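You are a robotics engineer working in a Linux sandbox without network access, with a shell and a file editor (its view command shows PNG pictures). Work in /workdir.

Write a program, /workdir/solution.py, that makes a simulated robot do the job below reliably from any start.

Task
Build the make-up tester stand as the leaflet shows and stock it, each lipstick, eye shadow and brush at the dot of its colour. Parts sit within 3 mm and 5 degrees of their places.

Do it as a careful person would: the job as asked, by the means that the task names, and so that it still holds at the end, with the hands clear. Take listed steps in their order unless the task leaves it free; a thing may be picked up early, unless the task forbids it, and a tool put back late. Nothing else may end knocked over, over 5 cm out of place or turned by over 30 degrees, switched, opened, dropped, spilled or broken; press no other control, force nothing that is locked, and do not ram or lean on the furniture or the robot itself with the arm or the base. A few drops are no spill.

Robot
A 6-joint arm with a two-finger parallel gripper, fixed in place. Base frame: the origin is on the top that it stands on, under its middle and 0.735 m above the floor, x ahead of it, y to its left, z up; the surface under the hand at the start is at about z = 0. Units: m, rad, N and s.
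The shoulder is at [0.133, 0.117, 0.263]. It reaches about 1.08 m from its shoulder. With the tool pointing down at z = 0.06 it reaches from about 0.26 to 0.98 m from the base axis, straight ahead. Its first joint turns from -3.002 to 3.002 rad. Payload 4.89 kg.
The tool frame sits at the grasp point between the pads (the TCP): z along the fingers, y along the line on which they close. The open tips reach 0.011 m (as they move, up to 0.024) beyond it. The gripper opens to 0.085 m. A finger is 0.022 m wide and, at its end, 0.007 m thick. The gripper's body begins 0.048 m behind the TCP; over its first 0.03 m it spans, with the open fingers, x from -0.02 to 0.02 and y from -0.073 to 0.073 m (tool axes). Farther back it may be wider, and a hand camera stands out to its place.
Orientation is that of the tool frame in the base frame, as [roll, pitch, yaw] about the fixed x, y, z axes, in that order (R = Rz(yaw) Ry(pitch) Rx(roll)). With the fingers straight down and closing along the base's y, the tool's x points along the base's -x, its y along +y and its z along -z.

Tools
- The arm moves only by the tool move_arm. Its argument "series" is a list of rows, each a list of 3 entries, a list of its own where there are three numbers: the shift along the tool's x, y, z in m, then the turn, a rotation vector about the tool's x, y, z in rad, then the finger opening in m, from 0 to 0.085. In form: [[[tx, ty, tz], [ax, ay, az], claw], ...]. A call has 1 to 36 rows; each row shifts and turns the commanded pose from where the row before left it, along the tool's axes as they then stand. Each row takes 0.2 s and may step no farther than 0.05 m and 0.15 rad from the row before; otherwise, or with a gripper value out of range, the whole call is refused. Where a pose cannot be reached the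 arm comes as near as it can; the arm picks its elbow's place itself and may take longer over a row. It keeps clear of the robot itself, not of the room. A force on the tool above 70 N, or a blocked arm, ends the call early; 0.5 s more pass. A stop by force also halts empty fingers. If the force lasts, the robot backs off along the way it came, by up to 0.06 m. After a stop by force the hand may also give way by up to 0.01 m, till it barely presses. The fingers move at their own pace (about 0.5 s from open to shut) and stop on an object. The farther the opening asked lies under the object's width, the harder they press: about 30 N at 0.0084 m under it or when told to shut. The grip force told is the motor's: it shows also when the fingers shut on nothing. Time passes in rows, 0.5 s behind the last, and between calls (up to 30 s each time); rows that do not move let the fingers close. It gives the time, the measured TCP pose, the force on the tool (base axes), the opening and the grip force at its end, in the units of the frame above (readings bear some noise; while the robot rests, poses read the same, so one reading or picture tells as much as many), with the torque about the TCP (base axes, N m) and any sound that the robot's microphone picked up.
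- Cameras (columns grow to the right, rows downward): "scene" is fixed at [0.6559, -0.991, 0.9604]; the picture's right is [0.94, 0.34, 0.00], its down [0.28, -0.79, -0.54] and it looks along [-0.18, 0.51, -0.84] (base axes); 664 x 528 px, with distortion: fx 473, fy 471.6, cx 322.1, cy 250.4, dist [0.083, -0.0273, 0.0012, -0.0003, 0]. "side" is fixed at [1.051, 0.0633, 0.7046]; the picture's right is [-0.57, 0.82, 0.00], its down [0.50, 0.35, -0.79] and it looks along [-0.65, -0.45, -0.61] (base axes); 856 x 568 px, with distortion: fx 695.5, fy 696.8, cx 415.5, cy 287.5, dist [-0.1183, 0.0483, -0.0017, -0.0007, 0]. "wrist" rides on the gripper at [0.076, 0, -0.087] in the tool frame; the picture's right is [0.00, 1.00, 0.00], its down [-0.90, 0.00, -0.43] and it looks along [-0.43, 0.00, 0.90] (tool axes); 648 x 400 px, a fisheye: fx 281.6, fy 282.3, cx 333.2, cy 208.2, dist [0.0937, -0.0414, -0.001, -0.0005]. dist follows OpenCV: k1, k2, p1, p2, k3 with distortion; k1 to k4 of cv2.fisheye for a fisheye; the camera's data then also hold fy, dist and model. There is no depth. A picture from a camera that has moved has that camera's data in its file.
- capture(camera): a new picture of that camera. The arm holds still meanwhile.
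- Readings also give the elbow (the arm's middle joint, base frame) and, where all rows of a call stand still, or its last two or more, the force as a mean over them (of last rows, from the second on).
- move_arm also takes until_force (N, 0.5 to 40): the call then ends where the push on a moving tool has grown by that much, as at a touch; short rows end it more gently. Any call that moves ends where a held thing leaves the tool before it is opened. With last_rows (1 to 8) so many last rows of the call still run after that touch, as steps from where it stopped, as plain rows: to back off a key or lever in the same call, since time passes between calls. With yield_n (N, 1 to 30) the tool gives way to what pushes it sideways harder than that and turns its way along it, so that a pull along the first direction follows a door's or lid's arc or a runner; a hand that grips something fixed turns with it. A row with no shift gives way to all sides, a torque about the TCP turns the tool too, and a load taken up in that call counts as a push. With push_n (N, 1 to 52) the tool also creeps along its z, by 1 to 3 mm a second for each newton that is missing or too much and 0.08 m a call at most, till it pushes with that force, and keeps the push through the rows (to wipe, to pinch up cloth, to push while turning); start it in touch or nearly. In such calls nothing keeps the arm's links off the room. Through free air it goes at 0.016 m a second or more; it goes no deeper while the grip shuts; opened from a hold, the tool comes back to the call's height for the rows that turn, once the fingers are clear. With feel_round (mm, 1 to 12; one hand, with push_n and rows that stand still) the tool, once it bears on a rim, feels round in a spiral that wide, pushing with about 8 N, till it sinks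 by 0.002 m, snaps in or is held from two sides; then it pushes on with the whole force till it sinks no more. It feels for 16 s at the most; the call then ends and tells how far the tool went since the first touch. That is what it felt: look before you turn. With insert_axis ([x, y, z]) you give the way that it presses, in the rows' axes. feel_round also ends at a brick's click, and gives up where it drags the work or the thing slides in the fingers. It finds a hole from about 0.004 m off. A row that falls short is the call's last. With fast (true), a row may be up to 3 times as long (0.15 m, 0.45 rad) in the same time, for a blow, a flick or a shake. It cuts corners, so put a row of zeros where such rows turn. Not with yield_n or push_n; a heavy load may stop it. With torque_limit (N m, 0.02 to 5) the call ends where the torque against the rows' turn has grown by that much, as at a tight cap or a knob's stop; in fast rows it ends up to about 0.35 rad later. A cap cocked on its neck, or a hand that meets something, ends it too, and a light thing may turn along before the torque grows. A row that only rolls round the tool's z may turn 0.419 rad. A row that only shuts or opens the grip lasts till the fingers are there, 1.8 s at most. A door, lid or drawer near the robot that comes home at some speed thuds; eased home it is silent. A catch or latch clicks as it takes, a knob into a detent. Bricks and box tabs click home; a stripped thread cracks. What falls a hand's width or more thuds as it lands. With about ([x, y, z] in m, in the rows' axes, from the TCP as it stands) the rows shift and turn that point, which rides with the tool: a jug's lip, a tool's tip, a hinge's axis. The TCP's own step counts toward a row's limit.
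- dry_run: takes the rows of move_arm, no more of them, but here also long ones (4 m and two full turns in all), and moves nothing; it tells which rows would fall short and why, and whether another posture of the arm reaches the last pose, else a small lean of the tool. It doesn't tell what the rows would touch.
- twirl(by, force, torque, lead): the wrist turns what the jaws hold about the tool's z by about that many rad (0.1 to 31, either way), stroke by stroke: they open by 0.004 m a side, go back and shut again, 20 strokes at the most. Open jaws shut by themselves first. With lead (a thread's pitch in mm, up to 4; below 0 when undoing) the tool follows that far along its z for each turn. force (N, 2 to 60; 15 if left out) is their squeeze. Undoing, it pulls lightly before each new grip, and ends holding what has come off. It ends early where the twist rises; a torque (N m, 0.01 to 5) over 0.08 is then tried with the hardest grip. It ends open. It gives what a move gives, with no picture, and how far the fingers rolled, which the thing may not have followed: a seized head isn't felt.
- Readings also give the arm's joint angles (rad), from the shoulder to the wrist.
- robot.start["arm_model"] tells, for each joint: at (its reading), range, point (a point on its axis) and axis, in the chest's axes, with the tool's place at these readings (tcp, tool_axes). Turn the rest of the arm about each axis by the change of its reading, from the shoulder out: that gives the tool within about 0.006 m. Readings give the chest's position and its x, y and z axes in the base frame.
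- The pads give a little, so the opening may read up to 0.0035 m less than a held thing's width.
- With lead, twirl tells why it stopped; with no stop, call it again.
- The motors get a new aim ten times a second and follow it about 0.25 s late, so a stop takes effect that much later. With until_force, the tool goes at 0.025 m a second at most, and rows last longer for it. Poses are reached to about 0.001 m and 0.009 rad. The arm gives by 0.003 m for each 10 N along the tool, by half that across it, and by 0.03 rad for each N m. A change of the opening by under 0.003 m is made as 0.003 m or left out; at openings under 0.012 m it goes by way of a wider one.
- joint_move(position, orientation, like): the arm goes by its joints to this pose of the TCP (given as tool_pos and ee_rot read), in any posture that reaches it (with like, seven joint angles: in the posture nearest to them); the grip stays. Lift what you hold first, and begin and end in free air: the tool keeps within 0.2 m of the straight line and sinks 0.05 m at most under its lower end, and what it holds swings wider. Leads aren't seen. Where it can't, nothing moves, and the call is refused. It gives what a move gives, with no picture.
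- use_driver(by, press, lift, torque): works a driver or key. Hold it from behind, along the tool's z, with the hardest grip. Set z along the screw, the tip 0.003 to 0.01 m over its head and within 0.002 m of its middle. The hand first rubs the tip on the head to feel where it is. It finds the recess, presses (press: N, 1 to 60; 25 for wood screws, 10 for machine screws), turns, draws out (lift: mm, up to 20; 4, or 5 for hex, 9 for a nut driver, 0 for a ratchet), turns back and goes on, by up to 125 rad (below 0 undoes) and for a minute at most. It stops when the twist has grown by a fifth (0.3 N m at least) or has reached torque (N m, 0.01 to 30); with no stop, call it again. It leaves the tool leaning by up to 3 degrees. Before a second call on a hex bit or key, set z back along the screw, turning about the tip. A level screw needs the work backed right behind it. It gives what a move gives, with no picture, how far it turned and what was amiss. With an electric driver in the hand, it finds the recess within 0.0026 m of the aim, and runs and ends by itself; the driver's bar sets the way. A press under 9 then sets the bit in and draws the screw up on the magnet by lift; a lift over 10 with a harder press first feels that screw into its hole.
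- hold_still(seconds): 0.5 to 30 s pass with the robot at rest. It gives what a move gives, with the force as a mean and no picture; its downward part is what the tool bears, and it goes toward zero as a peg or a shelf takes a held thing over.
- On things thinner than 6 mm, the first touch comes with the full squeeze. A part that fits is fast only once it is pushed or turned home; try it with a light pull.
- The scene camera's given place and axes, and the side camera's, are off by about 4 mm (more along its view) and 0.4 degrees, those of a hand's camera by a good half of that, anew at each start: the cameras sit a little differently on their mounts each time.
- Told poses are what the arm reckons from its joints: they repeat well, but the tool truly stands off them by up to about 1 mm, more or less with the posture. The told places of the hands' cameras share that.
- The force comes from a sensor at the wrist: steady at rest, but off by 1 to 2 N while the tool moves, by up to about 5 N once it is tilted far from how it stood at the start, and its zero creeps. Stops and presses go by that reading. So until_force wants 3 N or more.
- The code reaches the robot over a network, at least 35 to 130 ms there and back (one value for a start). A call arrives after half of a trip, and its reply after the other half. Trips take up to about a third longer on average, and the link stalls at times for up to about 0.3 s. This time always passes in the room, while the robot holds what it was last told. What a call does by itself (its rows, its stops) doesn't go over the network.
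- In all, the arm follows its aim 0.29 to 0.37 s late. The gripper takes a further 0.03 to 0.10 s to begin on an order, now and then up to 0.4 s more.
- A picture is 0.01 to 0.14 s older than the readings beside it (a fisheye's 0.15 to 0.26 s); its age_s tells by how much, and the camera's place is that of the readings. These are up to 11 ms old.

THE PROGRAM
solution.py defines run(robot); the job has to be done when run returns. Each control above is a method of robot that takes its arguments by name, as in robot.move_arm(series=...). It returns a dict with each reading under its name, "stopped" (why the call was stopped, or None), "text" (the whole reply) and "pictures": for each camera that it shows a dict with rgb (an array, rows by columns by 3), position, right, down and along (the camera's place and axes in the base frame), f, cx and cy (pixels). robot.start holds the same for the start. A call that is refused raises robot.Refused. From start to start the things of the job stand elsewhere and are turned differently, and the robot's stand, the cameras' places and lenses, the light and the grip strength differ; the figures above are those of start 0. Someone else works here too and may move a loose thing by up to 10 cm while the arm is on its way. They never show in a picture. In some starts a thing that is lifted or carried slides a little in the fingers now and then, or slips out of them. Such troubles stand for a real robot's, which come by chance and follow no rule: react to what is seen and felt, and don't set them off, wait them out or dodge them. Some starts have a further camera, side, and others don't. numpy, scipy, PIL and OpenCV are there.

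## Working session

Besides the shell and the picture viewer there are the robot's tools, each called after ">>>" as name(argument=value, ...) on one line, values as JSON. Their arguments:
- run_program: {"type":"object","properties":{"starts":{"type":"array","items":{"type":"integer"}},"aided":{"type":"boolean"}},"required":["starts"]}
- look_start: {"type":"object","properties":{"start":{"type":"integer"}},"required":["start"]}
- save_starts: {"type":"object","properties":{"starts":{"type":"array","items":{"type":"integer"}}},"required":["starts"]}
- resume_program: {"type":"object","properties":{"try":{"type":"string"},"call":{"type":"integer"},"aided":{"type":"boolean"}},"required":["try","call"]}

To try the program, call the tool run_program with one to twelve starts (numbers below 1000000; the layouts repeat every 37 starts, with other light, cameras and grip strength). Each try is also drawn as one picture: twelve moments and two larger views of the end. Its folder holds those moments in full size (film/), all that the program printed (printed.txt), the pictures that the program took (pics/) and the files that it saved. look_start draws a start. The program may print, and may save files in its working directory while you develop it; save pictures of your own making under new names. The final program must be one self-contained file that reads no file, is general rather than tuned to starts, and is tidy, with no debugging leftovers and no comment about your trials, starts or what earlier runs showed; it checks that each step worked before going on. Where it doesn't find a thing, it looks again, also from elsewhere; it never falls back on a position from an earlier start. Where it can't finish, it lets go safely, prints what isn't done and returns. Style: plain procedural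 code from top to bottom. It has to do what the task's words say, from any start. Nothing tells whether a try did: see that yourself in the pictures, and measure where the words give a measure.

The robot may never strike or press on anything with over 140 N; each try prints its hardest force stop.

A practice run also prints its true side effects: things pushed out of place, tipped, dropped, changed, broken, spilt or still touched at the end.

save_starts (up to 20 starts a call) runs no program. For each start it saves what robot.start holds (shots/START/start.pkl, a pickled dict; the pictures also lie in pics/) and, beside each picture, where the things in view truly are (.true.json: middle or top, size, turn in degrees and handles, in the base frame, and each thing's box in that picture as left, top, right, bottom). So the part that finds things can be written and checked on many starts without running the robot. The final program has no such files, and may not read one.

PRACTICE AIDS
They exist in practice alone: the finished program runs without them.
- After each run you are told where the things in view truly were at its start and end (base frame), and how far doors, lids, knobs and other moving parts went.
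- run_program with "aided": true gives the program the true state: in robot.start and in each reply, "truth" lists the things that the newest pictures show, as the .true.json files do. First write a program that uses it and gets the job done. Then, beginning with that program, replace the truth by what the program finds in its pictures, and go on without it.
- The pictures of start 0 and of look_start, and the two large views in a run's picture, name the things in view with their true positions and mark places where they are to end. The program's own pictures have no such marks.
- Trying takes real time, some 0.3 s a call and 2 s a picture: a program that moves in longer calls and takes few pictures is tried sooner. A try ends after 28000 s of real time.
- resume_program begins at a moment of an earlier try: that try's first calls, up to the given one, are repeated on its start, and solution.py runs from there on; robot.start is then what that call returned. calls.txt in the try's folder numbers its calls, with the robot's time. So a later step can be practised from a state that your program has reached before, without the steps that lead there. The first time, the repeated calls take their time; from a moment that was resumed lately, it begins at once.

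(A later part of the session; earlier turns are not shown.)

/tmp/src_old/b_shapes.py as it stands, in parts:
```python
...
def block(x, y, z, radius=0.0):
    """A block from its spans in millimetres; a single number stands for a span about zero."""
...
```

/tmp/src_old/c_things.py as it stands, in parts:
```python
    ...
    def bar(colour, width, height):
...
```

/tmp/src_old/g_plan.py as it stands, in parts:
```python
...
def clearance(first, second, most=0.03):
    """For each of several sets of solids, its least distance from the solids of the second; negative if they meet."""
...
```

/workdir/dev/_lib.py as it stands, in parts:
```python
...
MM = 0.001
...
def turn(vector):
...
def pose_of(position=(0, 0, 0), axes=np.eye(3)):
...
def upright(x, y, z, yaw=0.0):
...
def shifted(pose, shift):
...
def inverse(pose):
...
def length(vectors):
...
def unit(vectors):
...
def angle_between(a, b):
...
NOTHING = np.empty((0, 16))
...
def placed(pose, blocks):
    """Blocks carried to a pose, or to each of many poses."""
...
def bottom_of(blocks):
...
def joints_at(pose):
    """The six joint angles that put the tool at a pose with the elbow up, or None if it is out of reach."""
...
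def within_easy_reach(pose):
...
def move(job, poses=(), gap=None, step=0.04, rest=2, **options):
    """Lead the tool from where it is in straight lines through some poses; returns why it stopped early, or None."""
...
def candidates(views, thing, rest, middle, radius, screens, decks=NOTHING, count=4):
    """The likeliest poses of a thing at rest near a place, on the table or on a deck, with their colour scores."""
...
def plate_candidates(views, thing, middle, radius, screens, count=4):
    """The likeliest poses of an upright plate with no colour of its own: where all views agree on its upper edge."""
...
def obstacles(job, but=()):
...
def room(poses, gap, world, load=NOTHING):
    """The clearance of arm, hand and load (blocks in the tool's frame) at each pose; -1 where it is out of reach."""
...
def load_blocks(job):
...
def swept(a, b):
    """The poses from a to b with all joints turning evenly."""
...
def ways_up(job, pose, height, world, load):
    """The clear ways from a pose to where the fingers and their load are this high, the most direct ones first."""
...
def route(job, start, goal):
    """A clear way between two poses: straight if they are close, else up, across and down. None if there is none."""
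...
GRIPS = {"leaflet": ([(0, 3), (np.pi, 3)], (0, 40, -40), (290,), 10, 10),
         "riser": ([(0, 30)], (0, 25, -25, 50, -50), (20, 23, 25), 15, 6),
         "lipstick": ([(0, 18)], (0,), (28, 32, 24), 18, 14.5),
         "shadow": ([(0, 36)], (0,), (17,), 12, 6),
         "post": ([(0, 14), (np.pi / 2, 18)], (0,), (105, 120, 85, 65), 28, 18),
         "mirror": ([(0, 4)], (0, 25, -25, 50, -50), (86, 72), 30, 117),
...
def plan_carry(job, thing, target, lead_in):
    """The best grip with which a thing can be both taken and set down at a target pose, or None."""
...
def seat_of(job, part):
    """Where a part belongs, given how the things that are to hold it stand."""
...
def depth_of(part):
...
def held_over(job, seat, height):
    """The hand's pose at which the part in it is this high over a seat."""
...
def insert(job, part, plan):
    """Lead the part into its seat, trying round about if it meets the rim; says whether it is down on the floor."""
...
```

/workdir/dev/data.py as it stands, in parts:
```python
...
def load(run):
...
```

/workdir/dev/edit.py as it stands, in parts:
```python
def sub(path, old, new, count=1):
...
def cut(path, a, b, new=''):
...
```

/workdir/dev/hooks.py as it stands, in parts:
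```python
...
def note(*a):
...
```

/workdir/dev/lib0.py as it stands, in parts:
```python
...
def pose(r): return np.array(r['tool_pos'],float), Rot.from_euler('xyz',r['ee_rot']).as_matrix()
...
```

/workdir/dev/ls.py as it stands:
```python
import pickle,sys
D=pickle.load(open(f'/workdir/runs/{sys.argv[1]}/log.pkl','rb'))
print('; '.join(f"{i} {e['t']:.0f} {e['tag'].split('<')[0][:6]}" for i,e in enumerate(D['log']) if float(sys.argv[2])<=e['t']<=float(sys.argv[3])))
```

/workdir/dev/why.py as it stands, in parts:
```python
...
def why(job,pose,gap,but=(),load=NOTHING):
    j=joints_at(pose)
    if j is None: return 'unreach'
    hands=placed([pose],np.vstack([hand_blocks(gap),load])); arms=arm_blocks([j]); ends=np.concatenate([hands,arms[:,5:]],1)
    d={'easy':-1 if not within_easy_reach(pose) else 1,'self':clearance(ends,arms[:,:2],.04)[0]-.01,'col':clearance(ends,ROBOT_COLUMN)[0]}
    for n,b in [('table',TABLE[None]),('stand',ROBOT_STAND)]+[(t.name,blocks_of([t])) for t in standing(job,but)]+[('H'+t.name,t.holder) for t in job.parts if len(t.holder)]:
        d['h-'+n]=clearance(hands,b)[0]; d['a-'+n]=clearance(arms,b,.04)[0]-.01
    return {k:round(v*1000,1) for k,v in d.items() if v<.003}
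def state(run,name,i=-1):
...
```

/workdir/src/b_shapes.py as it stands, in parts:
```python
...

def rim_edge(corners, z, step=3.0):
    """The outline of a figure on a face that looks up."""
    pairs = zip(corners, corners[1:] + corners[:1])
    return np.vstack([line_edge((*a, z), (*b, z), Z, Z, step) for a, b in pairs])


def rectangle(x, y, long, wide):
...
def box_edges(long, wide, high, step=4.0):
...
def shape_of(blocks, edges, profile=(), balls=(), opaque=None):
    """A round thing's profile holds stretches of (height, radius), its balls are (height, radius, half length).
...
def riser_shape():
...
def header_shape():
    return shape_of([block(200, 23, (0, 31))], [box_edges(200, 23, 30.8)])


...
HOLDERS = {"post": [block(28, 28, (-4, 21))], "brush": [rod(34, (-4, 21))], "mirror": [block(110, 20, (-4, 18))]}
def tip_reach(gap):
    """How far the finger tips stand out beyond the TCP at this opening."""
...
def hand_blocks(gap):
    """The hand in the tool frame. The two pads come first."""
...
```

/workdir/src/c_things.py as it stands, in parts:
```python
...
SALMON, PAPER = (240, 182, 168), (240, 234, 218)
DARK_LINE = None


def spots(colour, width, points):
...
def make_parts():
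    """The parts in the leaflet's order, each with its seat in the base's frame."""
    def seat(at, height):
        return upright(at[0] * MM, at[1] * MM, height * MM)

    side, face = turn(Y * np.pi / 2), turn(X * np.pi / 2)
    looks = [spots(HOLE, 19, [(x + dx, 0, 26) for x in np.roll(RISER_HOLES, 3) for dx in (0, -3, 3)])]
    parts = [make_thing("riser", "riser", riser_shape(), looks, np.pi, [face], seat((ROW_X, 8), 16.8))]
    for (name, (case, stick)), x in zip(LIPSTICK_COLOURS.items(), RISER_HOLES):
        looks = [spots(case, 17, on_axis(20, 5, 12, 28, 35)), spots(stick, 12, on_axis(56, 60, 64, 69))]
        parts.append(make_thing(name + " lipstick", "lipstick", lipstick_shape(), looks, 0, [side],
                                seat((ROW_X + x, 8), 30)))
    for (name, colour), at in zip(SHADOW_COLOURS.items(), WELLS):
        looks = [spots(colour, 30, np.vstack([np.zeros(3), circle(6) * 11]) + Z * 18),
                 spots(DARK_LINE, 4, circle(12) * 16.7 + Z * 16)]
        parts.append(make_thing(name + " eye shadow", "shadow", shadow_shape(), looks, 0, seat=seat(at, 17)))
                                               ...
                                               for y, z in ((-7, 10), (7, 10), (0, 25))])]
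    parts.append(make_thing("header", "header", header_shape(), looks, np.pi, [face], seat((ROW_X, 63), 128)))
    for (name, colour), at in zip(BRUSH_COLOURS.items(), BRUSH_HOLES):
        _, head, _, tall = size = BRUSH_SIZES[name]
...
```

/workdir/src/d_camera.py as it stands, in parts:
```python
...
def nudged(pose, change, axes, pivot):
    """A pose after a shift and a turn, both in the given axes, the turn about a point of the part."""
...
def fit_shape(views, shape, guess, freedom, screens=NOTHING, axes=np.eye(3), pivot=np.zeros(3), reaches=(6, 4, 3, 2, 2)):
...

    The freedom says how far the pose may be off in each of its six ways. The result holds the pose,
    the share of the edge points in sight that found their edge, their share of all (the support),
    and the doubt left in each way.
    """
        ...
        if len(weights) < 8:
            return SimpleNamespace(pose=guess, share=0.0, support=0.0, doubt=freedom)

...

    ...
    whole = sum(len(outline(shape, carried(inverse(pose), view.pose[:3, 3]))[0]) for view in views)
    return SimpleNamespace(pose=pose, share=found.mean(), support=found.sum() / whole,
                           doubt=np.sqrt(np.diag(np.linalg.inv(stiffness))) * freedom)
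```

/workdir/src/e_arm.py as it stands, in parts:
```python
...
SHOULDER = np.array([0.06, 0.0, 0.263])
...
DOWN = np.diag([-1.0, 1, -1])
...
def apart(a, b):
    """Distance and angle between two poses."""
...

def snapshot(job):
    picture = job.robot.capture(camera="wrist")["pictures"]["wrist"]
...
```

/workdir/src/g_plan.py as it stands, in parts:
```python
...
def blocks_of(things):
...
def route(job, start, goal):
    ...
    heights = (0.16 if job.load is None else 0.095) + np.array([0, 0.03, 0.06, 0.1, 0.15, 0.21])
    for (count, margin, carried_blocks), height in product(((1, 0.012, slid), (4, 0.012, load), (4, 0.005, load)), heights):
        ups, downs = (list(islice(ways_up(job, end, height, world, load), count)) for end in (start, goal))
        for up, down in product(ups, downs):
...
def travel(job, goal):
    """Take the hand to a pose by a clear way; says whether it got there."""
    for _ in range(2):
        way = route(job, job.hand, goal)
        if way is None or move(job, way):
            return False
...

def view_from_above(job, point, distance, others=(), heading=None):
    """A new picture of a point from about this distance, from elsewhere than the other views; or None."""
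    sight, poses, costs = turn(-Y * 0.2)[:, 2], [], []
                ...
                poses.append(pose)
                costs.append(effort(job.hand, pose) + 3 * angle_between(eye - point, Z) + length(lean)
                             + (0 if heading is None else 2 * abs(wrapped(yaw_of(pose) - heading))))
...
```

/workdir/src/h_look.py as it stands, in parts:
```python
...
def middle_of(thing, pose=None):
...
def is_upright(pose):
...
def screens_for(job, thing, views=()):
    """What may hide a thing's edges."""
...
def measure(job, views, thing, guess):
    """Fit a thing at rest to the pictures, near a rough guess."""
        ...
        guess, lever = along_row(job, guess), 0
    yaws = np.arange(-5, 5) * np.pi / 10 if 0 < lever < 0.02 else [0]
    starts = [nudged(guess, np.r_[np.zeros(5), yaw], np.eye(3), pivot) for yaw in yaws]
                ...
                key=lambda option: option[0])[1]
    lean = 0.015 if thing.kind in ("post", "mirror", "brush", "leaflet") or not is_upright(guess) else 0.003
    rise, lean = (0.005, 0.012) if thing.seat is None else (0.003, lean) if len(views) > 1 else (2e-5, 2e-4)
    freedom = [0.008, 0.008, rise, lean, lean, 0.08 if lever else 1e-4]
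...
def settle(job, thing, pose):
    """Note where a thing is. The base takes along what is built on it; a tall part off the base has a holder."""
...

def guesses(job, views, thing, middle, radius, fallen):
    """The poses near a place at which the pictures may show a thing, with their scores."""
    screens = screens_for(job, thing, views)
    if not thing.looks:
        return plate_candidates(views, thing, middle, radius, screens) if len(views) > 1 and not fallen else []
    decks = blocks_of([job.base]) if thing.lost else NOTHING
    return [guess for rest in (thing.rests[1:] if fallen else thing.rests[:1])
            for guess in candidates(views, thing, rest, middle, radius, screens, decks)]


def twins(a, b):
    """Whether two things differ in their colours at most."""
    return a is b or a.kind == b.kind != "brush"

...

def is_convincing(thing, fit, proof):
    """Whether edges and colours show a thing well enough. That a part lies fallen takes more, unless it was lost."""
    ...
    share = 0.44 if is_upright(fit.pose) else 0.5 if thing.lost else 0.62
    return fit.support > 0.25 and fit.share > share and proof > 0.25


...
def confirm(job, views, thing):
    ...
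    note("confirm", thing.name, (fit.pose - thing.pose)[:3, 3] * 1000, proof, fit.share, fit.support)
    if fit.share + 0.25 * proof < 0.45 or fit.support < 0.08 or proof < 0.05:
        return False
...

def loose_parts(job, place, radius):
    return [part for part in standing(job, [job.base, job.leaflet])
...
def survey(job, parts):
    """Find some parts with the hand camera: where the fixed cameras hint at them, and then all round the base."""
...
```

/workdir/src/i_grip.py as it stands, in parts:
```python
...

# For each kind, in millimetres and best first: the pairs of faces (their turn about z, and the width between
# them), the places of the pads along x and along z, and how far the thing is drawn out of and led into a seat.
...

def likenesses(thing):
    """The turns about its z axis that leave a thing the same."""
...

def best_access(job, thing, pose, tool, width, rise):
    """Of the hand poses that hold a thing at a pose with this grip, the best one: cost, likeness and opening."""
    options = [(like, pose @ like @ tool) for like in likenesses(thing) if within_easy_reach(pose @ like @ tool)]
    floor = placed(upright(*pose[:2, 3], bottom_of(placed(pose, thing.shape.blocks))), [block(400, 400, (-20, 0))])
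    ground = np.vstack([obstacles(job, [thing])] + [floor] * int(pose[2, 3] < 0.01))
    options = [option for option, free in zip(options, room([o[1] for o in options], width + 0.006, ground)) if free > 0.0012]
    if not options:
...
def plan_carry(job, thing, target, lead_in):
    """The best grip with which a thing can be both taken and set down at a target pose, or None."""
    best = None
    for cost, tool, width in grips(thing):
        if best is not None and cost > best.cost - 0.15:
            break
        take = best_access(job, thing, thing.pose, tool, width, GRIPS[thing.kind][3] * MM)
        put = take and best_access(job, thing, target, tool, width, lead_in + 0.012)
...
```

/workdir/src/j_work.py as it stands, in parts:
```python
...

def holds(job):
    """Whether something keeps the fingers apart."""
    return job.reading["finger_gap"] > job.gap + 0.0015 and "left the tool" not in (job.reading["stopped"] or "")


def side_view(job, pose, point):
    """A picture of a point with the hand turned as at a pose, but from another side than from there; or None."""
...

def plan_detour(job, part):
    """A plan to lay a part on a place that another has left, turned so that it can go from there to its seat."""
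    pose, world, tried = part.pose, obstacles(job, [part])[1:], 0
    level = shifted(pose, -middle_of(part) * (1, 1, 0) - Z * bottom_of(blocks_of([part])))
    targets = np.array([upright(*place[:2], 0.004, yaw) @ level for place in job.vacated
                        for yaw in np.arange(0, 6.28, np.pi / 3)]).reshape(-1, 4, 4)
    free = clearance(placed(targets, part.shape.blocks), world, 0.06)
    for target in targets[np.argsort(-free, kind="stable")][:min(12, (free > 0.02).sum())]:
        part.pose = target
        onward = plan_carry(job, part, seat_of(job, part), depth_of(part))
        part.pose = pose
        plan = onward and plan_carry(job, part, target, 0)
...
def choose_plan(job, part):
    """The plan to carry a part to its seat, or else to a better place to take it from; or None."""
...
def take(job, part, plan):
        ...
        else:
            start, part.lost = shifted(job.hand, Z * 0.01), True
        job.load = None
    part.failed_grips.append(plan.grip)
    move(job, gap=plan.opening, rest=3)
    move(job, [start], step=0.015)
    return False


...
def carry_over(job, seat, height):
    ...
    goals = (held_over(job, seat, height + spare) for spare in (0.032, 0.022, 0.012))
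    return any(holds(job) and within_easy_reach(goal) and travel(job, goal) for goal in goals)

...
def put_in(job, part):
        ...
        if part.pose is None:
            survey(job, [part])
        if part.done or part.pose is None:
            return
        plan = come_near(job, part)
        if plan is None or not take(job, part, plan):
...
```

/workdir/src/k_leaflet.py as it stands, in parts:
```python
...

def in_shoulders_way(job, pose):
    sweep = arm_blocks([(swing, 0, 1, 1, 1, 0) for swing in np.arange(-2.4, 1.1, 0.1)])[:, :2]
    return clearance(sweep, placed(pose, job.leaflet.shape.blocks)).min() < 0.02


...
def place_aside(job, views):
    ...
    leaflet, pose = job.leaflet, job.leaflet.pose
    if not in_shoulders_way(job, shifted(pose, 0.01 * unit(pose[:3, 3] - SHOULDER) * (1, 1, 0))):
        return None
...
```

View /workdir/v/a.png

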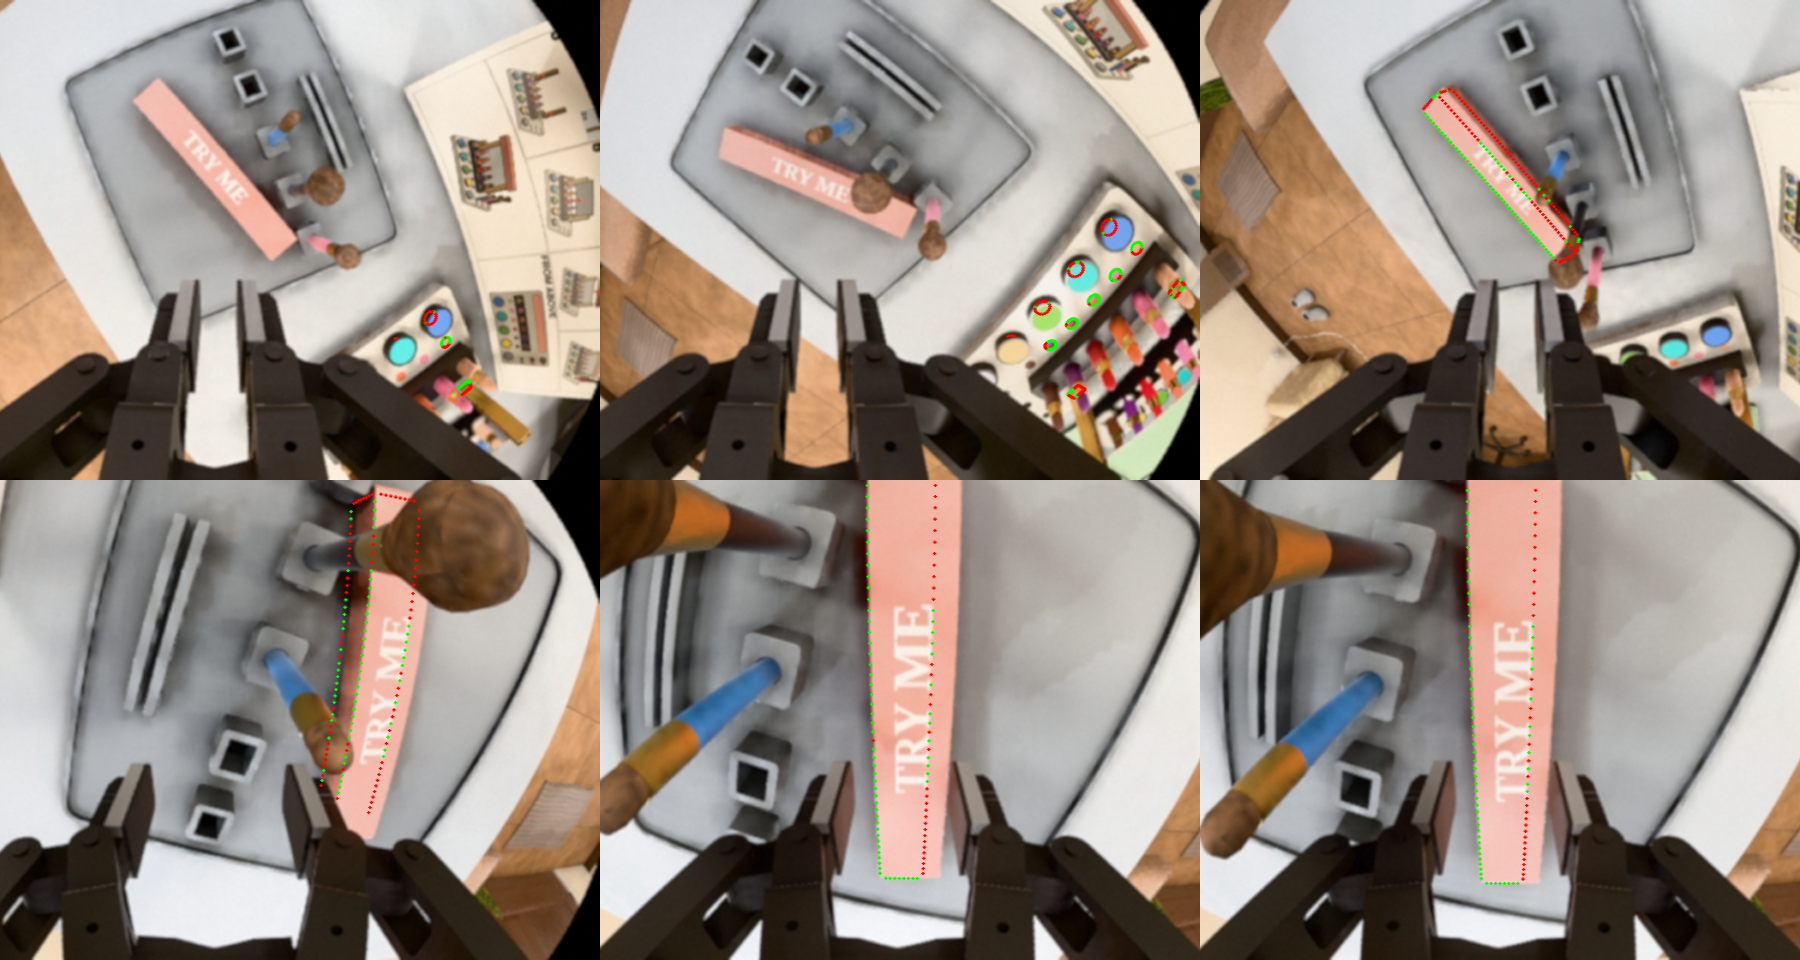

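```bash
cd /workdir; grep STOPPED runs/014_start39/notes.txt | cut -c1-120; grep -h "SHORT\|STOPPED" runs/014_start42/notes.txt | cut -c1-250; cd dev; cat > /tmp/h6.py <<'E'
import sys; sys.path.insert(0,'/workdir/dev')
from why import *
job,t=state('014_start42','left post',-1)
D=pickle.load(open('/workdir/runs/014_start42/log.pkl','rb')); print(D['log'][-1]['t'],job.hand[:3,3],joints_at(job.hand).round(2)); job.gap=.028
print(why(job,job.hand,job.gap),room([job.hand],job.gap,obstacles(job)))
W=obstacles(job); job.load=None
for h in (0.16,0.22,0.37):
    u=list(islice(ways_up(job,job.hand,h,W,NOTHING),6)); print(h,[x[1][:3,3].round(2) for x in u])
goal=pose_of((.45,-.35,.3),job.hand[:3,:3]); print(joints_at(goal).round(2), route(job,job.hand,goal) is not None)
if u: print([w for w in [why(job,p,job.gap) for p in swept(u[0][1],goal)] if w][:8])
for h in np.arange(0,.12,.02): print(h,why(job,shifted(job.hand,Z*h),job.gap))
E
python3 /tmp/h6.py | sed 's/np.float64//g'; python3 ls.py 014_start53 600 650; python3 why.py 014_start53 "blush brush" $(python3 ls.py 014_start53 640 650 | cut -d' ' -f1) | sed 's/np.float64//g; s/ brush//g' | python3 -c "
import sys
for l in sys.stdin:
    a,b,r=l.split(' ',2); r=[x for x in eval(r) if x!='unreach']; print(a,b,len(r),sorted(r,key=lambda d:-min(d.values(),default=9))[:4])"
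```

```text
 625.2 STOPPED stopped in row 7: the held thing left the tool; the commanded pose is now the measured one
964.7 [ 0.5713 -0.058   0.4014] [-0.28 -0.06  1.83  1.99  1.77  2.31]
{} [0.03]
0.16 [array([ 0.57, -0.06,  0.4 ]), array([ 0.65, -0.07,  0.4 ]), array([ 0.57, -0.05,  0.43]), array([ 0.65, -0.06,  0.43]), array([ 0.6 , -0.06,  0.4 ]), array([ 0.68, -0.07,  0.4 ])]
0.22 [array([ 0.57, -0.06,  0.4 ]), array([ 0.65, -0.07,  0.4 ]), array([ 0.57, -0.05,  0.43]), array([ 0.65, -0.06,  0.43]), array([ 0.6 , -0.06,  0.4 ]), array([ 0.68, -0.07,  0.4 ])]
0.37 [array([ 0.57, -0.06,  0.4 ]), array([ 0.65, -0.07,  0.4 ]), array([ 0.57, -0.05,  0.43]), array([ 0.65, -0.06,  0.43]), array([ 0.6 , -0.06,  0.4 ]), array([ 0.68, -0.07,  0.4 ])]
[-0.98 -0.01  2.08  2.36  1.59  1.63] True
[]
0.0 {}
0.02 {}
0.04 {}
0.06 {}
0.08 {}
0.1 {}
94 608 put_in; 95 610 side_v; 96 640 view_f; 97 642 view_f; 98 646 view_f
30 take 23 [{}, {}, {'h-bronzer': -1.0}, {'h-mirror': -5.7, 'h-header': -3.9}]
30 put 23 [{'h-brown lipstick': -7.9, 'h-right post': -2.2, 'h-mirror': 2.2, 'h-header': -4.7}, {'a-leaflet': -8.1, 'h-right post': -1.8, 'h-header': -3.7}, {'h-purple lipstick': 0.7, 'h-brown lipstick': -13.9}, {'a-leaflet': -3.6, 'h-right post': -12.5, 'h-mirror': -4.0, 'h-header': -14.2}]
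45 take 21 [{}, {}, {'h-mirror': 0.7}, {'h-bronzer': -6.0}]
45 put 23 [{'h-leaflet': -4.1, 'a-leaflet': -5.0, 'h-header': 2.4}, {'a-leaflet': -8.7, 'h-brown lipstick': -4.4}, {'h-brown lipstick': -9.8}, {'h-brown lipstick': -11.7}]
```

```bash
cd /workdir/dev; I=$(python3 ls.py 014_start42 583 585 | cut -d' ' -f1); sed -i "s/'left post',-1/'left post',$I/" /tmp/h6.py; python3 /tmp/h6.py | sed 's/np.float64//g; s/array//g' | cut -c1-600
```

```text
964.7 [ 0.1175 -0.324   0.1766] [-1.61 -0.14  2.47  2.32  1.83  1.62]
{} [0.01182858]
0.16 [([ 0.12, -0.32,  0.19]), ([ 0.13, -0.4 ,  0.19]), ([ 0.13, -0.32,  0.21]), ([ 0.14, -0.4 ,  0.21]), ([ 0.12, -0.35,  0.19]), ([ 0.14, -0.43,  0.19])]
0.22 [([ 0.12, -0.32,  0.25]), ([ 0.13, -0.4 ,  0.25]), ([ 0.13, -0.32,  0.25]), ([ 0.14, -0.4 ,  0.25]), ([ 0.12, -0.35,  0.25]), ([ 0.14, -0.43,  0.25])]
0.37 [([ 0.12, -0.32,  0.4 ]), ([ 0.13, -0.4 ,  0.4 ]), ([ 0.13, -0.32,  0.4 ]), ([ 0.14, -0.4 ,  0.4 ]), ([ 0.12, -0.35,  0.4 ]), ([ 0.14, -0.43,  0.4 ])]
[-0.9   0.21  1.68  1.71  1.76  2.35] True
[]
0.0 {}
0.02 {}
0.04 {}
0.06 {}
0.08 {}
0.1 {}
```

```bash
cd /workdir/dev; awk '$2>583 && $2<700' ../runs/014_start42/calls.txt | head -20 | tr '\n' ';'; grep -v "confirm\|visit\|costs" ../runs/014_start42/notes.txt | awk '$1>590' | cut -c1-200| head; I=$(python3 ls.py 014_start42 583 585 | cut -d' ' -f1); cat > /tmp/h7.py <<E
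import sys; sys.path.insert(0,'/workdir/dev')
from why import *
job,t=state('014_start42','left post',$I+0)
job.robot.H=job.hand
plan=plan_carry(job,t,seat_of(job,t),depth_of(t)); print(plan.cost,plan.tool[:3,3])
g=t.pose@plan.tool; move(job,[g,shifted(g,Z*GRIPS[t.kind][3]*MM)],gap=plan.width-.009); job.load,job.hold=t,inverse(plan.tool)
seat=seat_of(job,t)@plan.spin; print(joints_at(job.hand).round(2))
for sp in(.032,.022,.012):
    goal=held_over(job,seat,.018+sp); r=route(job,job.hand,goal); print(sp,within_easy_reach(goal),joints_at(goal).round(2),r is not None and len(r))
    if r: print([joints_at(p).round(2).tolist() for p in r[:3]+r[-3:]])
E
python3 /tmp/h7.py
```

```text
288 584.1 s move_arm;289 584.2 s capture;290 585.6 s move_arm;291 588.7 s move_arm;292 590.0 s move_arm;293 591.9 s move_arm;294 594.0 s move_arm;295 605.7 s move_arm;296 607.8 s move_arm;297 609.0 s move_arm;298 610.9 s move_arm;299 612.6 s move_arm;300 614.7 s move_arm;301 644.8 s capture;302 644.9 s capture;303 675.0 s capture;304 675.1 s capture; 591.9 grip None [0.2906, 0.2572, 0.2903] 0.014 33.0 [0.5, -0.2, 0.7]
 594.0 lifted 0.014 -1.2
 610.9 touch 4 True [0.0004, -0.257, 0.0004] [0.4, 0.1, 0.7] [-0.13, 0.04, 0.02]
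 614.7 ===== right post
 711.1 plan right post 0.6376 30.0 [7.7402, -0.0, 118.4064] 0.028 at [49.0661, -317.1682, 3.6675] [0.0103, -0.0098]
 718.6 grip None [0.4312, -0.1959, -0.6303] 0.014 32.5 [-0.4, 1.2, 0.4]
 720.7 lifted 0.014 -1.4
 740.1 touch 4 True [-0.4722, -0.1495, 0.0973] [0.2, 0.8, 0.7] [-0.23, 0.04, 0.08]
 743.9 ===== left post
 743.9 ===== right post
0.2771910282669421 [ 4.00663049e-03 -4.90670720e-19  1.19952949e-01]
[-1.65 -0.07  2.52  2.45  1.83  1.58]
0.032 True [-1.1   0.42  1.9   2.57  1.66  0.34] False
0.022 True [-1.1   0.44  1.91  2.59  1.66  0.34] False
0.012 True [-1.1   0.45  1.92  2.62  1.66  0.34] False
```

```bash
cd /workdir/dev; cat >> /tmp/h7.py <<E
W=obstacles(job); Ld=load_blocks(job); goal=held_over(job,seat,.05); print(why(job,job.hand,job.gap,load=Ld),why(job,goal,job.gap,load=Ld),room([job.hand,goal],job.gap,W,Ld))
for h in (.095,.155,.3):
    u=list(islice(ways_up(job,job.hand,h,W,Ld),4)); d=list(islice(ways_up(job,goal,h,W,Ld),4)); print(h,len(u),len(d))
    if u and d: print([w for w in [why(job,p,job.gap,load=Ld) for p in swept(u[0][1],d[0][1])] if w][:8])
print([(o.name,o.pose[:3,3].round(3),o.pose[2,2].round(2)) for o in job.parts[12:]])
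E
python3 /tmp/h7.py | sed 's/np.float64//g; s/array//g' | tail -n +6 | cut -c1-900
```

```text
{} {} [0.00699995 0.03      ]
0.095 4 4
[]
0.155 4 4
[]
0.3 4 4
[]
[('left post', ([ 0.1  , -0.323,  0.004]), (1.0)), ('right post', ([ 0.05 , -0.319,  0.002]), (1.0)), ('mirror', ([ 0.16 , -0.27 ,  0.003]), (1.0)), ('header', ([ 0.146, -0.391,  0.005]), (1.0)), ('eye brush', ([ 0.155, -0.328,  0.004]), (1.0)), ('blush brush', ([ 0.255, -0.337,  0.004]), (1.0)), ('bronzer brush', ([ 0.205, -0.332,  0.004]), (1.0))]
```

```bash
cd /workdir/dev; sed -i 's/if v<.003}/if v<float(os.environ.get("LIM",.003))}/' why.py; LIM=.008 python3 /tmp/h7.py | sed 's/np.float64//g; s/array//g' | tail -n +6 | head -7| cut -c1-500; grep -n "" ../runs/014_start42/notes.txt | grep "leaflet \[" | tail -2
```

```text
{'h-Hleft post': (7.0)} {} [0.00699995 0.03      ]
0.095 4 4
[{'a-leaflet': (6.7)}, {'a-leaflet': (5.1)}]
0.155 4 4
[{'a-leaflet': (6.7)}, {'a-leaflet': (5.1)}]
0.3 4 4
[{'a-leaflet': (6.7)}, {'a-leaflet': (5.1)}]
500: 964.7 sight leaflet [0.3287, -0.0506, 0.0801] 0.8682 0.1794 0.2047 0.2102 0.1308
501: 964.7 sight leaflet [0.3536, -0.0351, 0.0816] 0.8656 0.1755 0.1652 0.1327 0.0796
```

```bash
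cd /workdir; python3 - <<'E'
import sys; sys.path.insert(0,'/workdir/dev')
from edit import *
# routes
sub('src/g_plan.py','''    for (count, margin, carried_blocks), height in product(((1, 0.012, slid), (4, 0.012, load), (4, 0.005, load)), heights):
''','''    demands = (1, 0.012, slid), (1, 0.006, slid), (3, 0.006, load), (4, 0.001, load)
    for (count, margin, carried_blocks), height in product(demands, heights):
''')
sub('src/g_plan.py','''    for _ in range(2):
        way = route(job, job.hand, goal)
''','''    for _ in range(2):
        way = route(job, job.hand, goal) if job.load is None or holds(job) else None
''')
cut('src/j_work.py','def holds(','def side_view')
sub('src/j_work.py','holds(job) and within_easy_reach(goal) and travel','within_easy_reach(goal) and travel')
sub('src/e_arm.py','def snapshot(','''def holds(job):
    """Whether something keeps the fingers apart."""
    return job.reading["finger_gap"] > job.gap + 0.0015 and "left the tool" not in (job.reading["stopped"] or "")


def snapshot(''')
sub('src/g_plan.py','others=(), heading=None):\n    """A new picture of a point from about this distance, from elsewhere than the other views; or None."""',
 'others=(), heading=None, side=Z):\n    """A new picture of a point from about this distance and side, from elsewhere than the other views; or None."""')
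sub('src/g_plan.py','3 * angle_between(eye - point, Z) + length(lean)','3 * angle_between(eye - point, side) + length(lean)')
# leaflet
sub('src/k_leaflet.py','def in_shoulders_way(job, pose):','def in_shoulders_way(job, pose, margin=0.025):')
sub('src/k_leaflet.py','.min() < 0.02\n','.min() < margin\n')
sub('src/k_leaflet.py','in_shoulders_way(job, shifted(pose, 0.01 * unit(pose[:3, 3] - SHOULDER) * (1, 1, 0)))','in_shoulders_way(job, pose, 0.018)')
# bars
sub('src/b_shapes.py','''    return shape_of([block(200, 23, (0, 31))], [box_edges(200, 23, 30.8)])''','''    sockets = [rim_edge(rectangle(x, 0, 18.6, 14.4), 0, 2.0, -Z) for x in (-82, 82)]
    return shape_of([block(200, 23, (0, 31))], [box_edges(200, 23, 30.8)] + sockets)''')
sub('src/b_shapes.py','''def rim_edge(corners, z, step=3.0):
    """The outline of a figure on a face that looks up."""''','''def rim_edge(corners, z, step=3.0, face=Z):
    """The outline of a figure on a level face."""''')
sub('src/b_shapes.py','(*b, z), Z, Z, step)','(*b, z), face, face, step)')
sub('src/c_things.py','riser_shape(), looks, np.pi, [face],','riser_shape(), looks, np.pi, [face, side],')
sub('src/c_things.py','header_shape(), looks, np.pi, [face],','header_shape(), looks, np.pi, [face, side],')
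sub('src/c_things.py','DARK_LINE = None\n','DARK_LINE = None\nBARS = ("riser", "header")\n')
sub('src/d_camera.py','share=0.0, support=0.0, doubt=freedom)','count=0.0, share=0.0, support=0.0)')
sub('src/d_camera.py','''share=found.mean(), support=found.sum() / whole,
                           doubt=np.sqrt(np.diag(np.linalg.inv(stiffness))) * freedom)''','''count=found.sum(), share=found.mean(), support=found.sum() / whole)''')
sub('src/d_camera.py','''    The freedom says how far the pose may be off in each of its six ways. The result holds the pose,
    the share of the edge points in sight that found their edge, their share of all (the support),
    and the doubt left in each way.''','''    The freedom says how far the pose may be off in each of its six ways. The result holds the pose, the count
    of the edge points that found their edge, their share of those in sight, and their share of all (the support).''')
sub('src/h_look.py','''np.pi / 10 if 0 < lever < 0.02 else [0]''','''np.pi / 10 if thing.kind == "post" and 0 < lever < 0.02 else [0]''')
sub('src/h_look.py','''    lean = 0.015 if thing.kind in ("post", "mirror", "brush", "leaflet") or not is_upright(guess) else 0.003
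''','''    lean = 0.04 if thing.lost else 0.015 if thing.kind in HOLDERS or not is_upright(guess) else 0.003
''')
cut('src/h_look.py','def guesses(','def twins','''def guesses(job, views, thing, middle, radius, fallen):
    """The poses near a place at which the pictures may show a thing, with their scores."""
    screens = screens_for(job, thing, views)
    if not thing.looks:
        return plate_candidates(views, thing, middle, radius, screens) if len(views) > 1 and not fallen else []
    if thing.lost:
        rests, decks = thing.rests * (not fallen), blocks_of([job.base])
    else:
        rests, decks = thing.rests[1:] if fallen else thing.rests[:1], NOTHING
    return [guess for rest in rests for guess in candidates(views, thing, rest, middle, radius, screens, decks)]


''')
sub('src/h_look.py','''def is_convincing(thing, fit, proof):''','''def is_sunken(thing, pose):
    return thing.seat is not None and bottom_of(placed(pose, thing.shape.blocks)) < -0.0035


def is_convincing(thing, fit, proof):''')
sub('src/h_look.py','''fit.share > share and proof > 0.25
''','''fit.share > share and proof > 0.25 and not is_sunken(thing, fit.pose)
''')
sub('src/h_look.py','fit.support < 0.08 or proof < 0.05:','fit.support < 0.08 or proof < 0.05 or is_sunken(thing, fit.pose):')
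sub('src/h_look.py','def loose_parts(','''def find_right_side(job, bar):
    """Look at a bar from its sides, and turn its pose about its length until its holes are where they show."""
    views, centre, ground = [], bar.shape.blocks[0, :3], bottom_of(blocks_of([bar]))
    for normal in [way for way in np.vstack([bar.pose[:3, 1:3].T, -bar.pose[:3, 1:3].T]) if way[2] > -0.5]:
        view = view_from_above(job, middle_of(bar), 0.24, side=normal + 0.8 * Z)
        views += [view] * (view is not None)
    poses = [nudged(bar.pose, np.r_[0, 0, 0, bar.pose[:3, 0] * i * np.pi / 2], np.eye(3), centre) for i in range(4)]
    fits = [measure(job, views, bar, shifted(pose, Z * (ground - bottom_of(placed(pose, bar.shape.blocks)))))
            for pose in poses]
    for f in fits:
        note("side", f.pose[2, :3], f.count, f.share, f.count * f.share)
    settle(job, bar, max(fits, key=lambda fit: fit.count * fit.share).pose)


def loose_parts(''')
# grips
cut('src/i_grip.py','# For each kind','def likenesses','''def rolls(wide, high):
    return [(X * i * np.pi / 2, high if i % 2 else wide) for i in range(4)]


# For each kind, in millimetres and best first: the pairs of faces (their turn, and the width between them),
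# the places of the pads along x and along z, and how far the thing is drawn out of and led into a seat.
GRIPS = {"leaflet": ([(0 * Z, 3), (Z * np.pi, 3)], (0, 40, -40), (290,), 10, 10),
         "riser": (rolls(30, 28), (0, 25, -25, 50, -50), (17, 20, 25), 15, 6),
         "lipstick": ([(0 * Z, 18)], (0,), (28, 32, 24), 18, 14.5),
         "shadow": ([(0 * Z, 36)], (0,), (17,), 12, 6),
         "post": ([(0 * Z, 14), (Z * np.pi / 2, 18)], (0,), (105, 120, 85, 65), 28, 18),
         "mirror": ([(0 * Z, 4)], (0, 25, -25, 50, -50), (72, 86), 30, 117),
         "header": (rolls(23, 31), (0, 20, -20, 40, -40, 58, -58, 75, -75), (14, 20, 25), 18, 11),
         "brush": ([(0 * Z, 10.3)], (0,), (66, 76, 55, 86, 44), 28, 18)}


def grips(thing):
    """The ways to hold a thing, best first: their cost, the tool's pose in the thing's frame, and the width."""
    faces, alongs, heights, _, _ = GRIPS[thing.kind]
    own, found = thing.shape.blocks, []
    tilts = np.arange(-90, 91, 7.5 if thing.kind == "brush" else 15)
    for (face, (spin, width)), x, (rank, z), depth, tilt in product(enumerate(faces), alongs, enumerate(heights),
                                                                    (9, 4, -1), tilts):
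        axes = turn(Y * np.radians(tilt)) @ DOWN
        tool = pose_of((x * MM, own[0, 1], z * MM) + axes[:, 2] * (depth * MM - tip_reach(width * MM)), axes)
        cost = 0.3 * face + abs(x) / 60 + 0.15 * rank + (9 - depth) / 10 + (tilt / 45) ** 2 + 0.1 * (tilt != 0)
        found.append((cost, pose_of(own[0, :3], turn(spin)) @ shifted(tool, -own[0, :3]), width * MM))
    hands = {width: np.vstack([hand_blocks(width + 0.007)[:2], hand_blocks(width + 0.002)[2:]]) for _, _, width in found[::39]}
    free = clearance(np.array([placed(tool, hands[width]) for _, tool, width in found]), own)
    return sorted([grip for grip, gap in zip(found, free) if gap > 0.002], key=lambda grip: grip[0])


''')
sub('src/i_grip.py','''    hands = {width: np.vstack([hand_blocks(width + 0.007)[:2], hand_blocks(width + 0.002)[2:]]) for _, _, width in found[::39]}
''','''    hands = {w * MM: np.vstack([hand_blocks((w + 7) * MM)[:2], hand_blocks((w + 2) * MM)[2:]]) for _, w in faces}
''')
cut('src/i_grip.py','    options = [(like, pose @ like @ tool)','    options = [option for option, free','''    options = [(like, pose @ like @ tool) for like in likenesses(thing)]
    options = [(like, hand) for like, hand in options if is_sensible(hand) and within_easy_reach(hand)]
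    if not options:
        return None
    bottom = bottom_of(placed(pose, thing.shape.blocks))
    floor = placed(upright(*pose[:2, 3], bottom), [block(400, 400, (-20, 0))])
    ground = np.vstack([obstacles(job, [thing])] + [floor] * int(bottom < 0.01))
''')
sub('src/i_grip.py','def best_access(','''def is_sensible(hand):
    """Whether the fingers point down or level, with neither of them under the other."""
    return hand[2, 2] < 0.05 and abs(hand[2, 1]) < 0.3


def best_access(''')
sub('src/i_grip.py','''        take = best_access(job, thing, thing.pose,''','''        if not all(any(is_sensible(pose @ like @ tool) for like in likes) for pose in (thing.pose, target)):
            continue
        take = best_access(job, thing, thing.pose,''')
sub('src/i_grip.py','''    best = None
    for cost, tool''','''    best, likes = None, likenesses(thing)
    for cost, tool''')
cut('src/j_work.py','def plan_detour','    free = clearance(placed(targets','''def plan_detour(job, part):
    """A plan to set a part down where one has been taken from, so that it can go from there to its seat; or None.

    It is turned on the table; a bar that lies on its side is stood on its end.
    """
    pose, world, tried = part.pose, obstacles(job, [part])[1:], 0
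    rest = part.rests[2] if part.kind in BARS and not is_upright(pose) else pose
    rest = shifted(rest, -middle_of(part, rest) * (1, 1, 0) - Z * bottom_of(placed(rest, part.shape.blocks)))
    targets = np.array([upright(*place[:2], 0.004, yaw) @ rest for place in job.vacated
                        for yaw in np.arange(0, 6.28, np.pi / 3)]).reshape(-1, 4, 4)
''')
sub('src/j_work.py','''        else:
            start, part.lost = shifted(job.hand, Z * 0.01), True
        job.load = None
    part.failed_grips.append(plan.grip)
    move(job, gap=plan.opening, rest=3)
    move(job, [start], step=0.015)
''','''        else:
            start = shifted(job.hand, Z * 0.01)
        job.load = None
    move(job, gap=max(plan.opening, job.reading["finger_gap"] + 0.006 * holds(job)), rest=3)
    move(job, [start], step=0.015)
    part.pose, part.lost = None, True
    part.failed_grips.append(plan.grip)
''')
sub('src/j_work.py','''            survey(job, [part])
        if part.done''','''            survey(job, [part])
            if part.pose is not None and part.kind in BARS and part.lost:
                find_right_side(job, part)
        if part.done''')
E
cd dev; cat > /tmp/h8.py <<'E'
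import sys; sys.path.insert(0,'/workdir/dev')
from why import *
job,t=state('014_start53','blush brush',98)
for tt in job.parts: print(tt.kind,len(grips(tt)),end='; ') if tt.name in('riser','beige lipstick','blue eye shadow','left post','mirror','header') or tt.kind=='brush' else 0
t0=time.time(); p=plan_carry(job,t,seat_of(job,t),depth_of(t)); print(time.time()-t0,p and (p.cost,p.grip[:3,3],np.degrees(angle_between(p.grip[:3,2],-Z))))
job,t=state('014_start39','header',99); t.pose=shifted(t.pose@t.rests[1],Z*.007+t.pose[:3,1]*.015); job.vacated=[np.array([.471,-.814,0]),np.array([.34,-.19,0]),np.array([.486,-.136,0]),np.array([.386,-.289,0])]
print(middle_of(t),bottom_of(blocks_of([t])))
t0=time.time(); p=choose_plan(job,t); print(time.time()-t0,p and (p.cost,p.direct,p.grip.round(3),p.target.round(3)))
E
python3 /tmp/h8.py
```

```text
riser 1266; lipstick 117; shadow 39; post 271; mirror 275; header 2340; brush 331; brush 234; brush 138; 2.952444553375244 (np.float64(2.4693154134320014), array([0.01247896, 0.        , 0.0922629 ]), np.float64(37.5))
[ 0.41356201 -0.79640398  0.01402701] 0.0025136089926478707
8.284297466278076 None
```

```bash
cd /workdir; ls; ls src dev; wc -l src/*.py; cat dev/build.sh; cat dev/hooks.py; cat dev/exp4.py
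```

```text
dev
pics
runs
shots
solution.py
src
start0
v
dev:
_lib.py
ba.py
ba0.pkl
bias.py
br.py
build.sh
cam.py
cb.py
cf.py
col.py
data.py
dbg.py
dims.py
dims2.py
edit.py
exp1.py
exp2.py
exp3.py
exp4.py
exp_common.py
fake.py
foot.py
hdr.py
hh.py
hooks.py
hv.py
leaf.pkl
leaf.py
lf.py
lib0.py
ls.py
mont.py
n.sh
np.py
plate.py
post.py
ps.py
py.py
sg.py
show.py
t1.py
t10.py
t11.py
t12.py
t2.py
t3.py
t4.py
t5.py
t6.py
t7.py
t8.py
t9.py
tr.py
w2.py
why.py
x0.pkl

src:
a_head.py
b_blocks.py
b_shapes.py
c_things.py
d_camera.py
e_arm.py
f_find.py
g_plan.py
h_look.py
i_grip.py
j_work.py
k_leaflet.py
y_start.py
z_run.py
   79 src/a_head.py
  101 src/b_blocks.py
  153 src/b_shapes.py
   90 src/c_things.py
  207 src/d_camera.py
  101 src/e_arm.py
  149 src/f_find.py
  164 src/g_plan.py
  289 src/h_look.py
  107 src/i_grip.py
  350 src/j_work.py
   76 src/k_leaflet.py
   13 src/y_start.py
   74 src/z_run.py
 1953 total
#!/bin/bash
# usage: dev/build.sh [experiment file]
cd /workdir; cat src/*.py dev/hooks.py $1 > solution.py; python3 -m pyflakes solution.py 2>/dev/null | grep -v redefinition | head; python3 -c "import ast;ast.parse(open('solution.py').read())"


import pickle, time as _time
LOG = []
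def _r(x):
    if isinstance(x, np.ndarray): return np.round(x, 4).tolist()
    if isinstance(x, (float, np.floating)): return round(float(x), 4)
    return x
JOB = [None]
NOTES = open('notes.txt', 'w')
def note(*a):
    print(f"{JOB[0].reading['t']:6.1f}" if JOB[0] else '', *[_r(x) for x in a], file=NOTES, flush=True)
_snapshot, _start_job, _move = snapshot, start_job, move
def snapshot(job):
    v = _snapshot(job); import sys
    LOG.append(dict(tag=sys._getframe(1).f_code.co_name + '<' + sys._getframe(2).f_code.co_name, hand=job.hand, gap=v.gap, t=job.reading['t'], load=job.load and job.load.name, hold=job.hold,
                    poses={t.name: t.pose for t in job.things}, done=[t.name for t in job.parts if t.done], holders={t.name: t.holder for t in job.parts}))
    v.number = len(LOG) - 1; LOG[-1]['truth'] = T = TRUTH[0]
    if T and job.load is not None:
        t = [x for x in (T.values() if isinstance(T, dict) else T) if isinstance(x, dict) and x.get('name') in (job.load.name, 'lipstick ' + job.load.name)] or ([T[n] for n in (job.load.name, 'lipstick ' + job.load.name) if n in T] if isinstance(T, dict) else [])
        if t: note('TRUE-hold', (np.array(t[0]['centre']) - carried(job.hand @ job.hold, (job.load.points.min(0) + job.load.points.max(0)) / 2)) * 1000 @ np.array([unit(np.cross(job.hand[:3, 1], Z)), job.hand[:3, 1], Z]).T, {k: v for k, v in t[0].items() if k in ('tilt', 'lean', 'up', 'tilt_deg')})
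    return v
TRUTH = [None]
class Spy:
    def __init__(s, r): s.r = r
    def __getattr__(s, k): return getattr(s.r, k)
    def capture(s, **k):
        x = s.r.capture(**k); TRUTH[0] = x.get('truth'); return x
def start_job(robot):
    robot = Spy(robot)
    JOB[0] = _start_job(robot); return JOB[0]
def move(job, poses=(), *a, **k):
    stop = _move(job, poses, *a, **k)
    if stop and 'until_force' not in k and 'push_n' not in k: note('STOPPED', stop)
    elif len(poses) and not stop and 'push_n' not in k and apart(job.hand, poses[-1])[0] > 0.003: note('SHORT', apart(job.hand, poses[-1]), job.reading['joint angles'], job.reading['text'][:200].replace('\n', ' '))
    return stop
def save():
    job = JOB[0]
    pickle.dump(dict(log=LOG, mount=job.mount, poses={t.name: t.pose for t in job.things}), open('log.pkl', 'wb'))

_run = run
def run(robot):
    try: _run(robot)
    finally: save()
```

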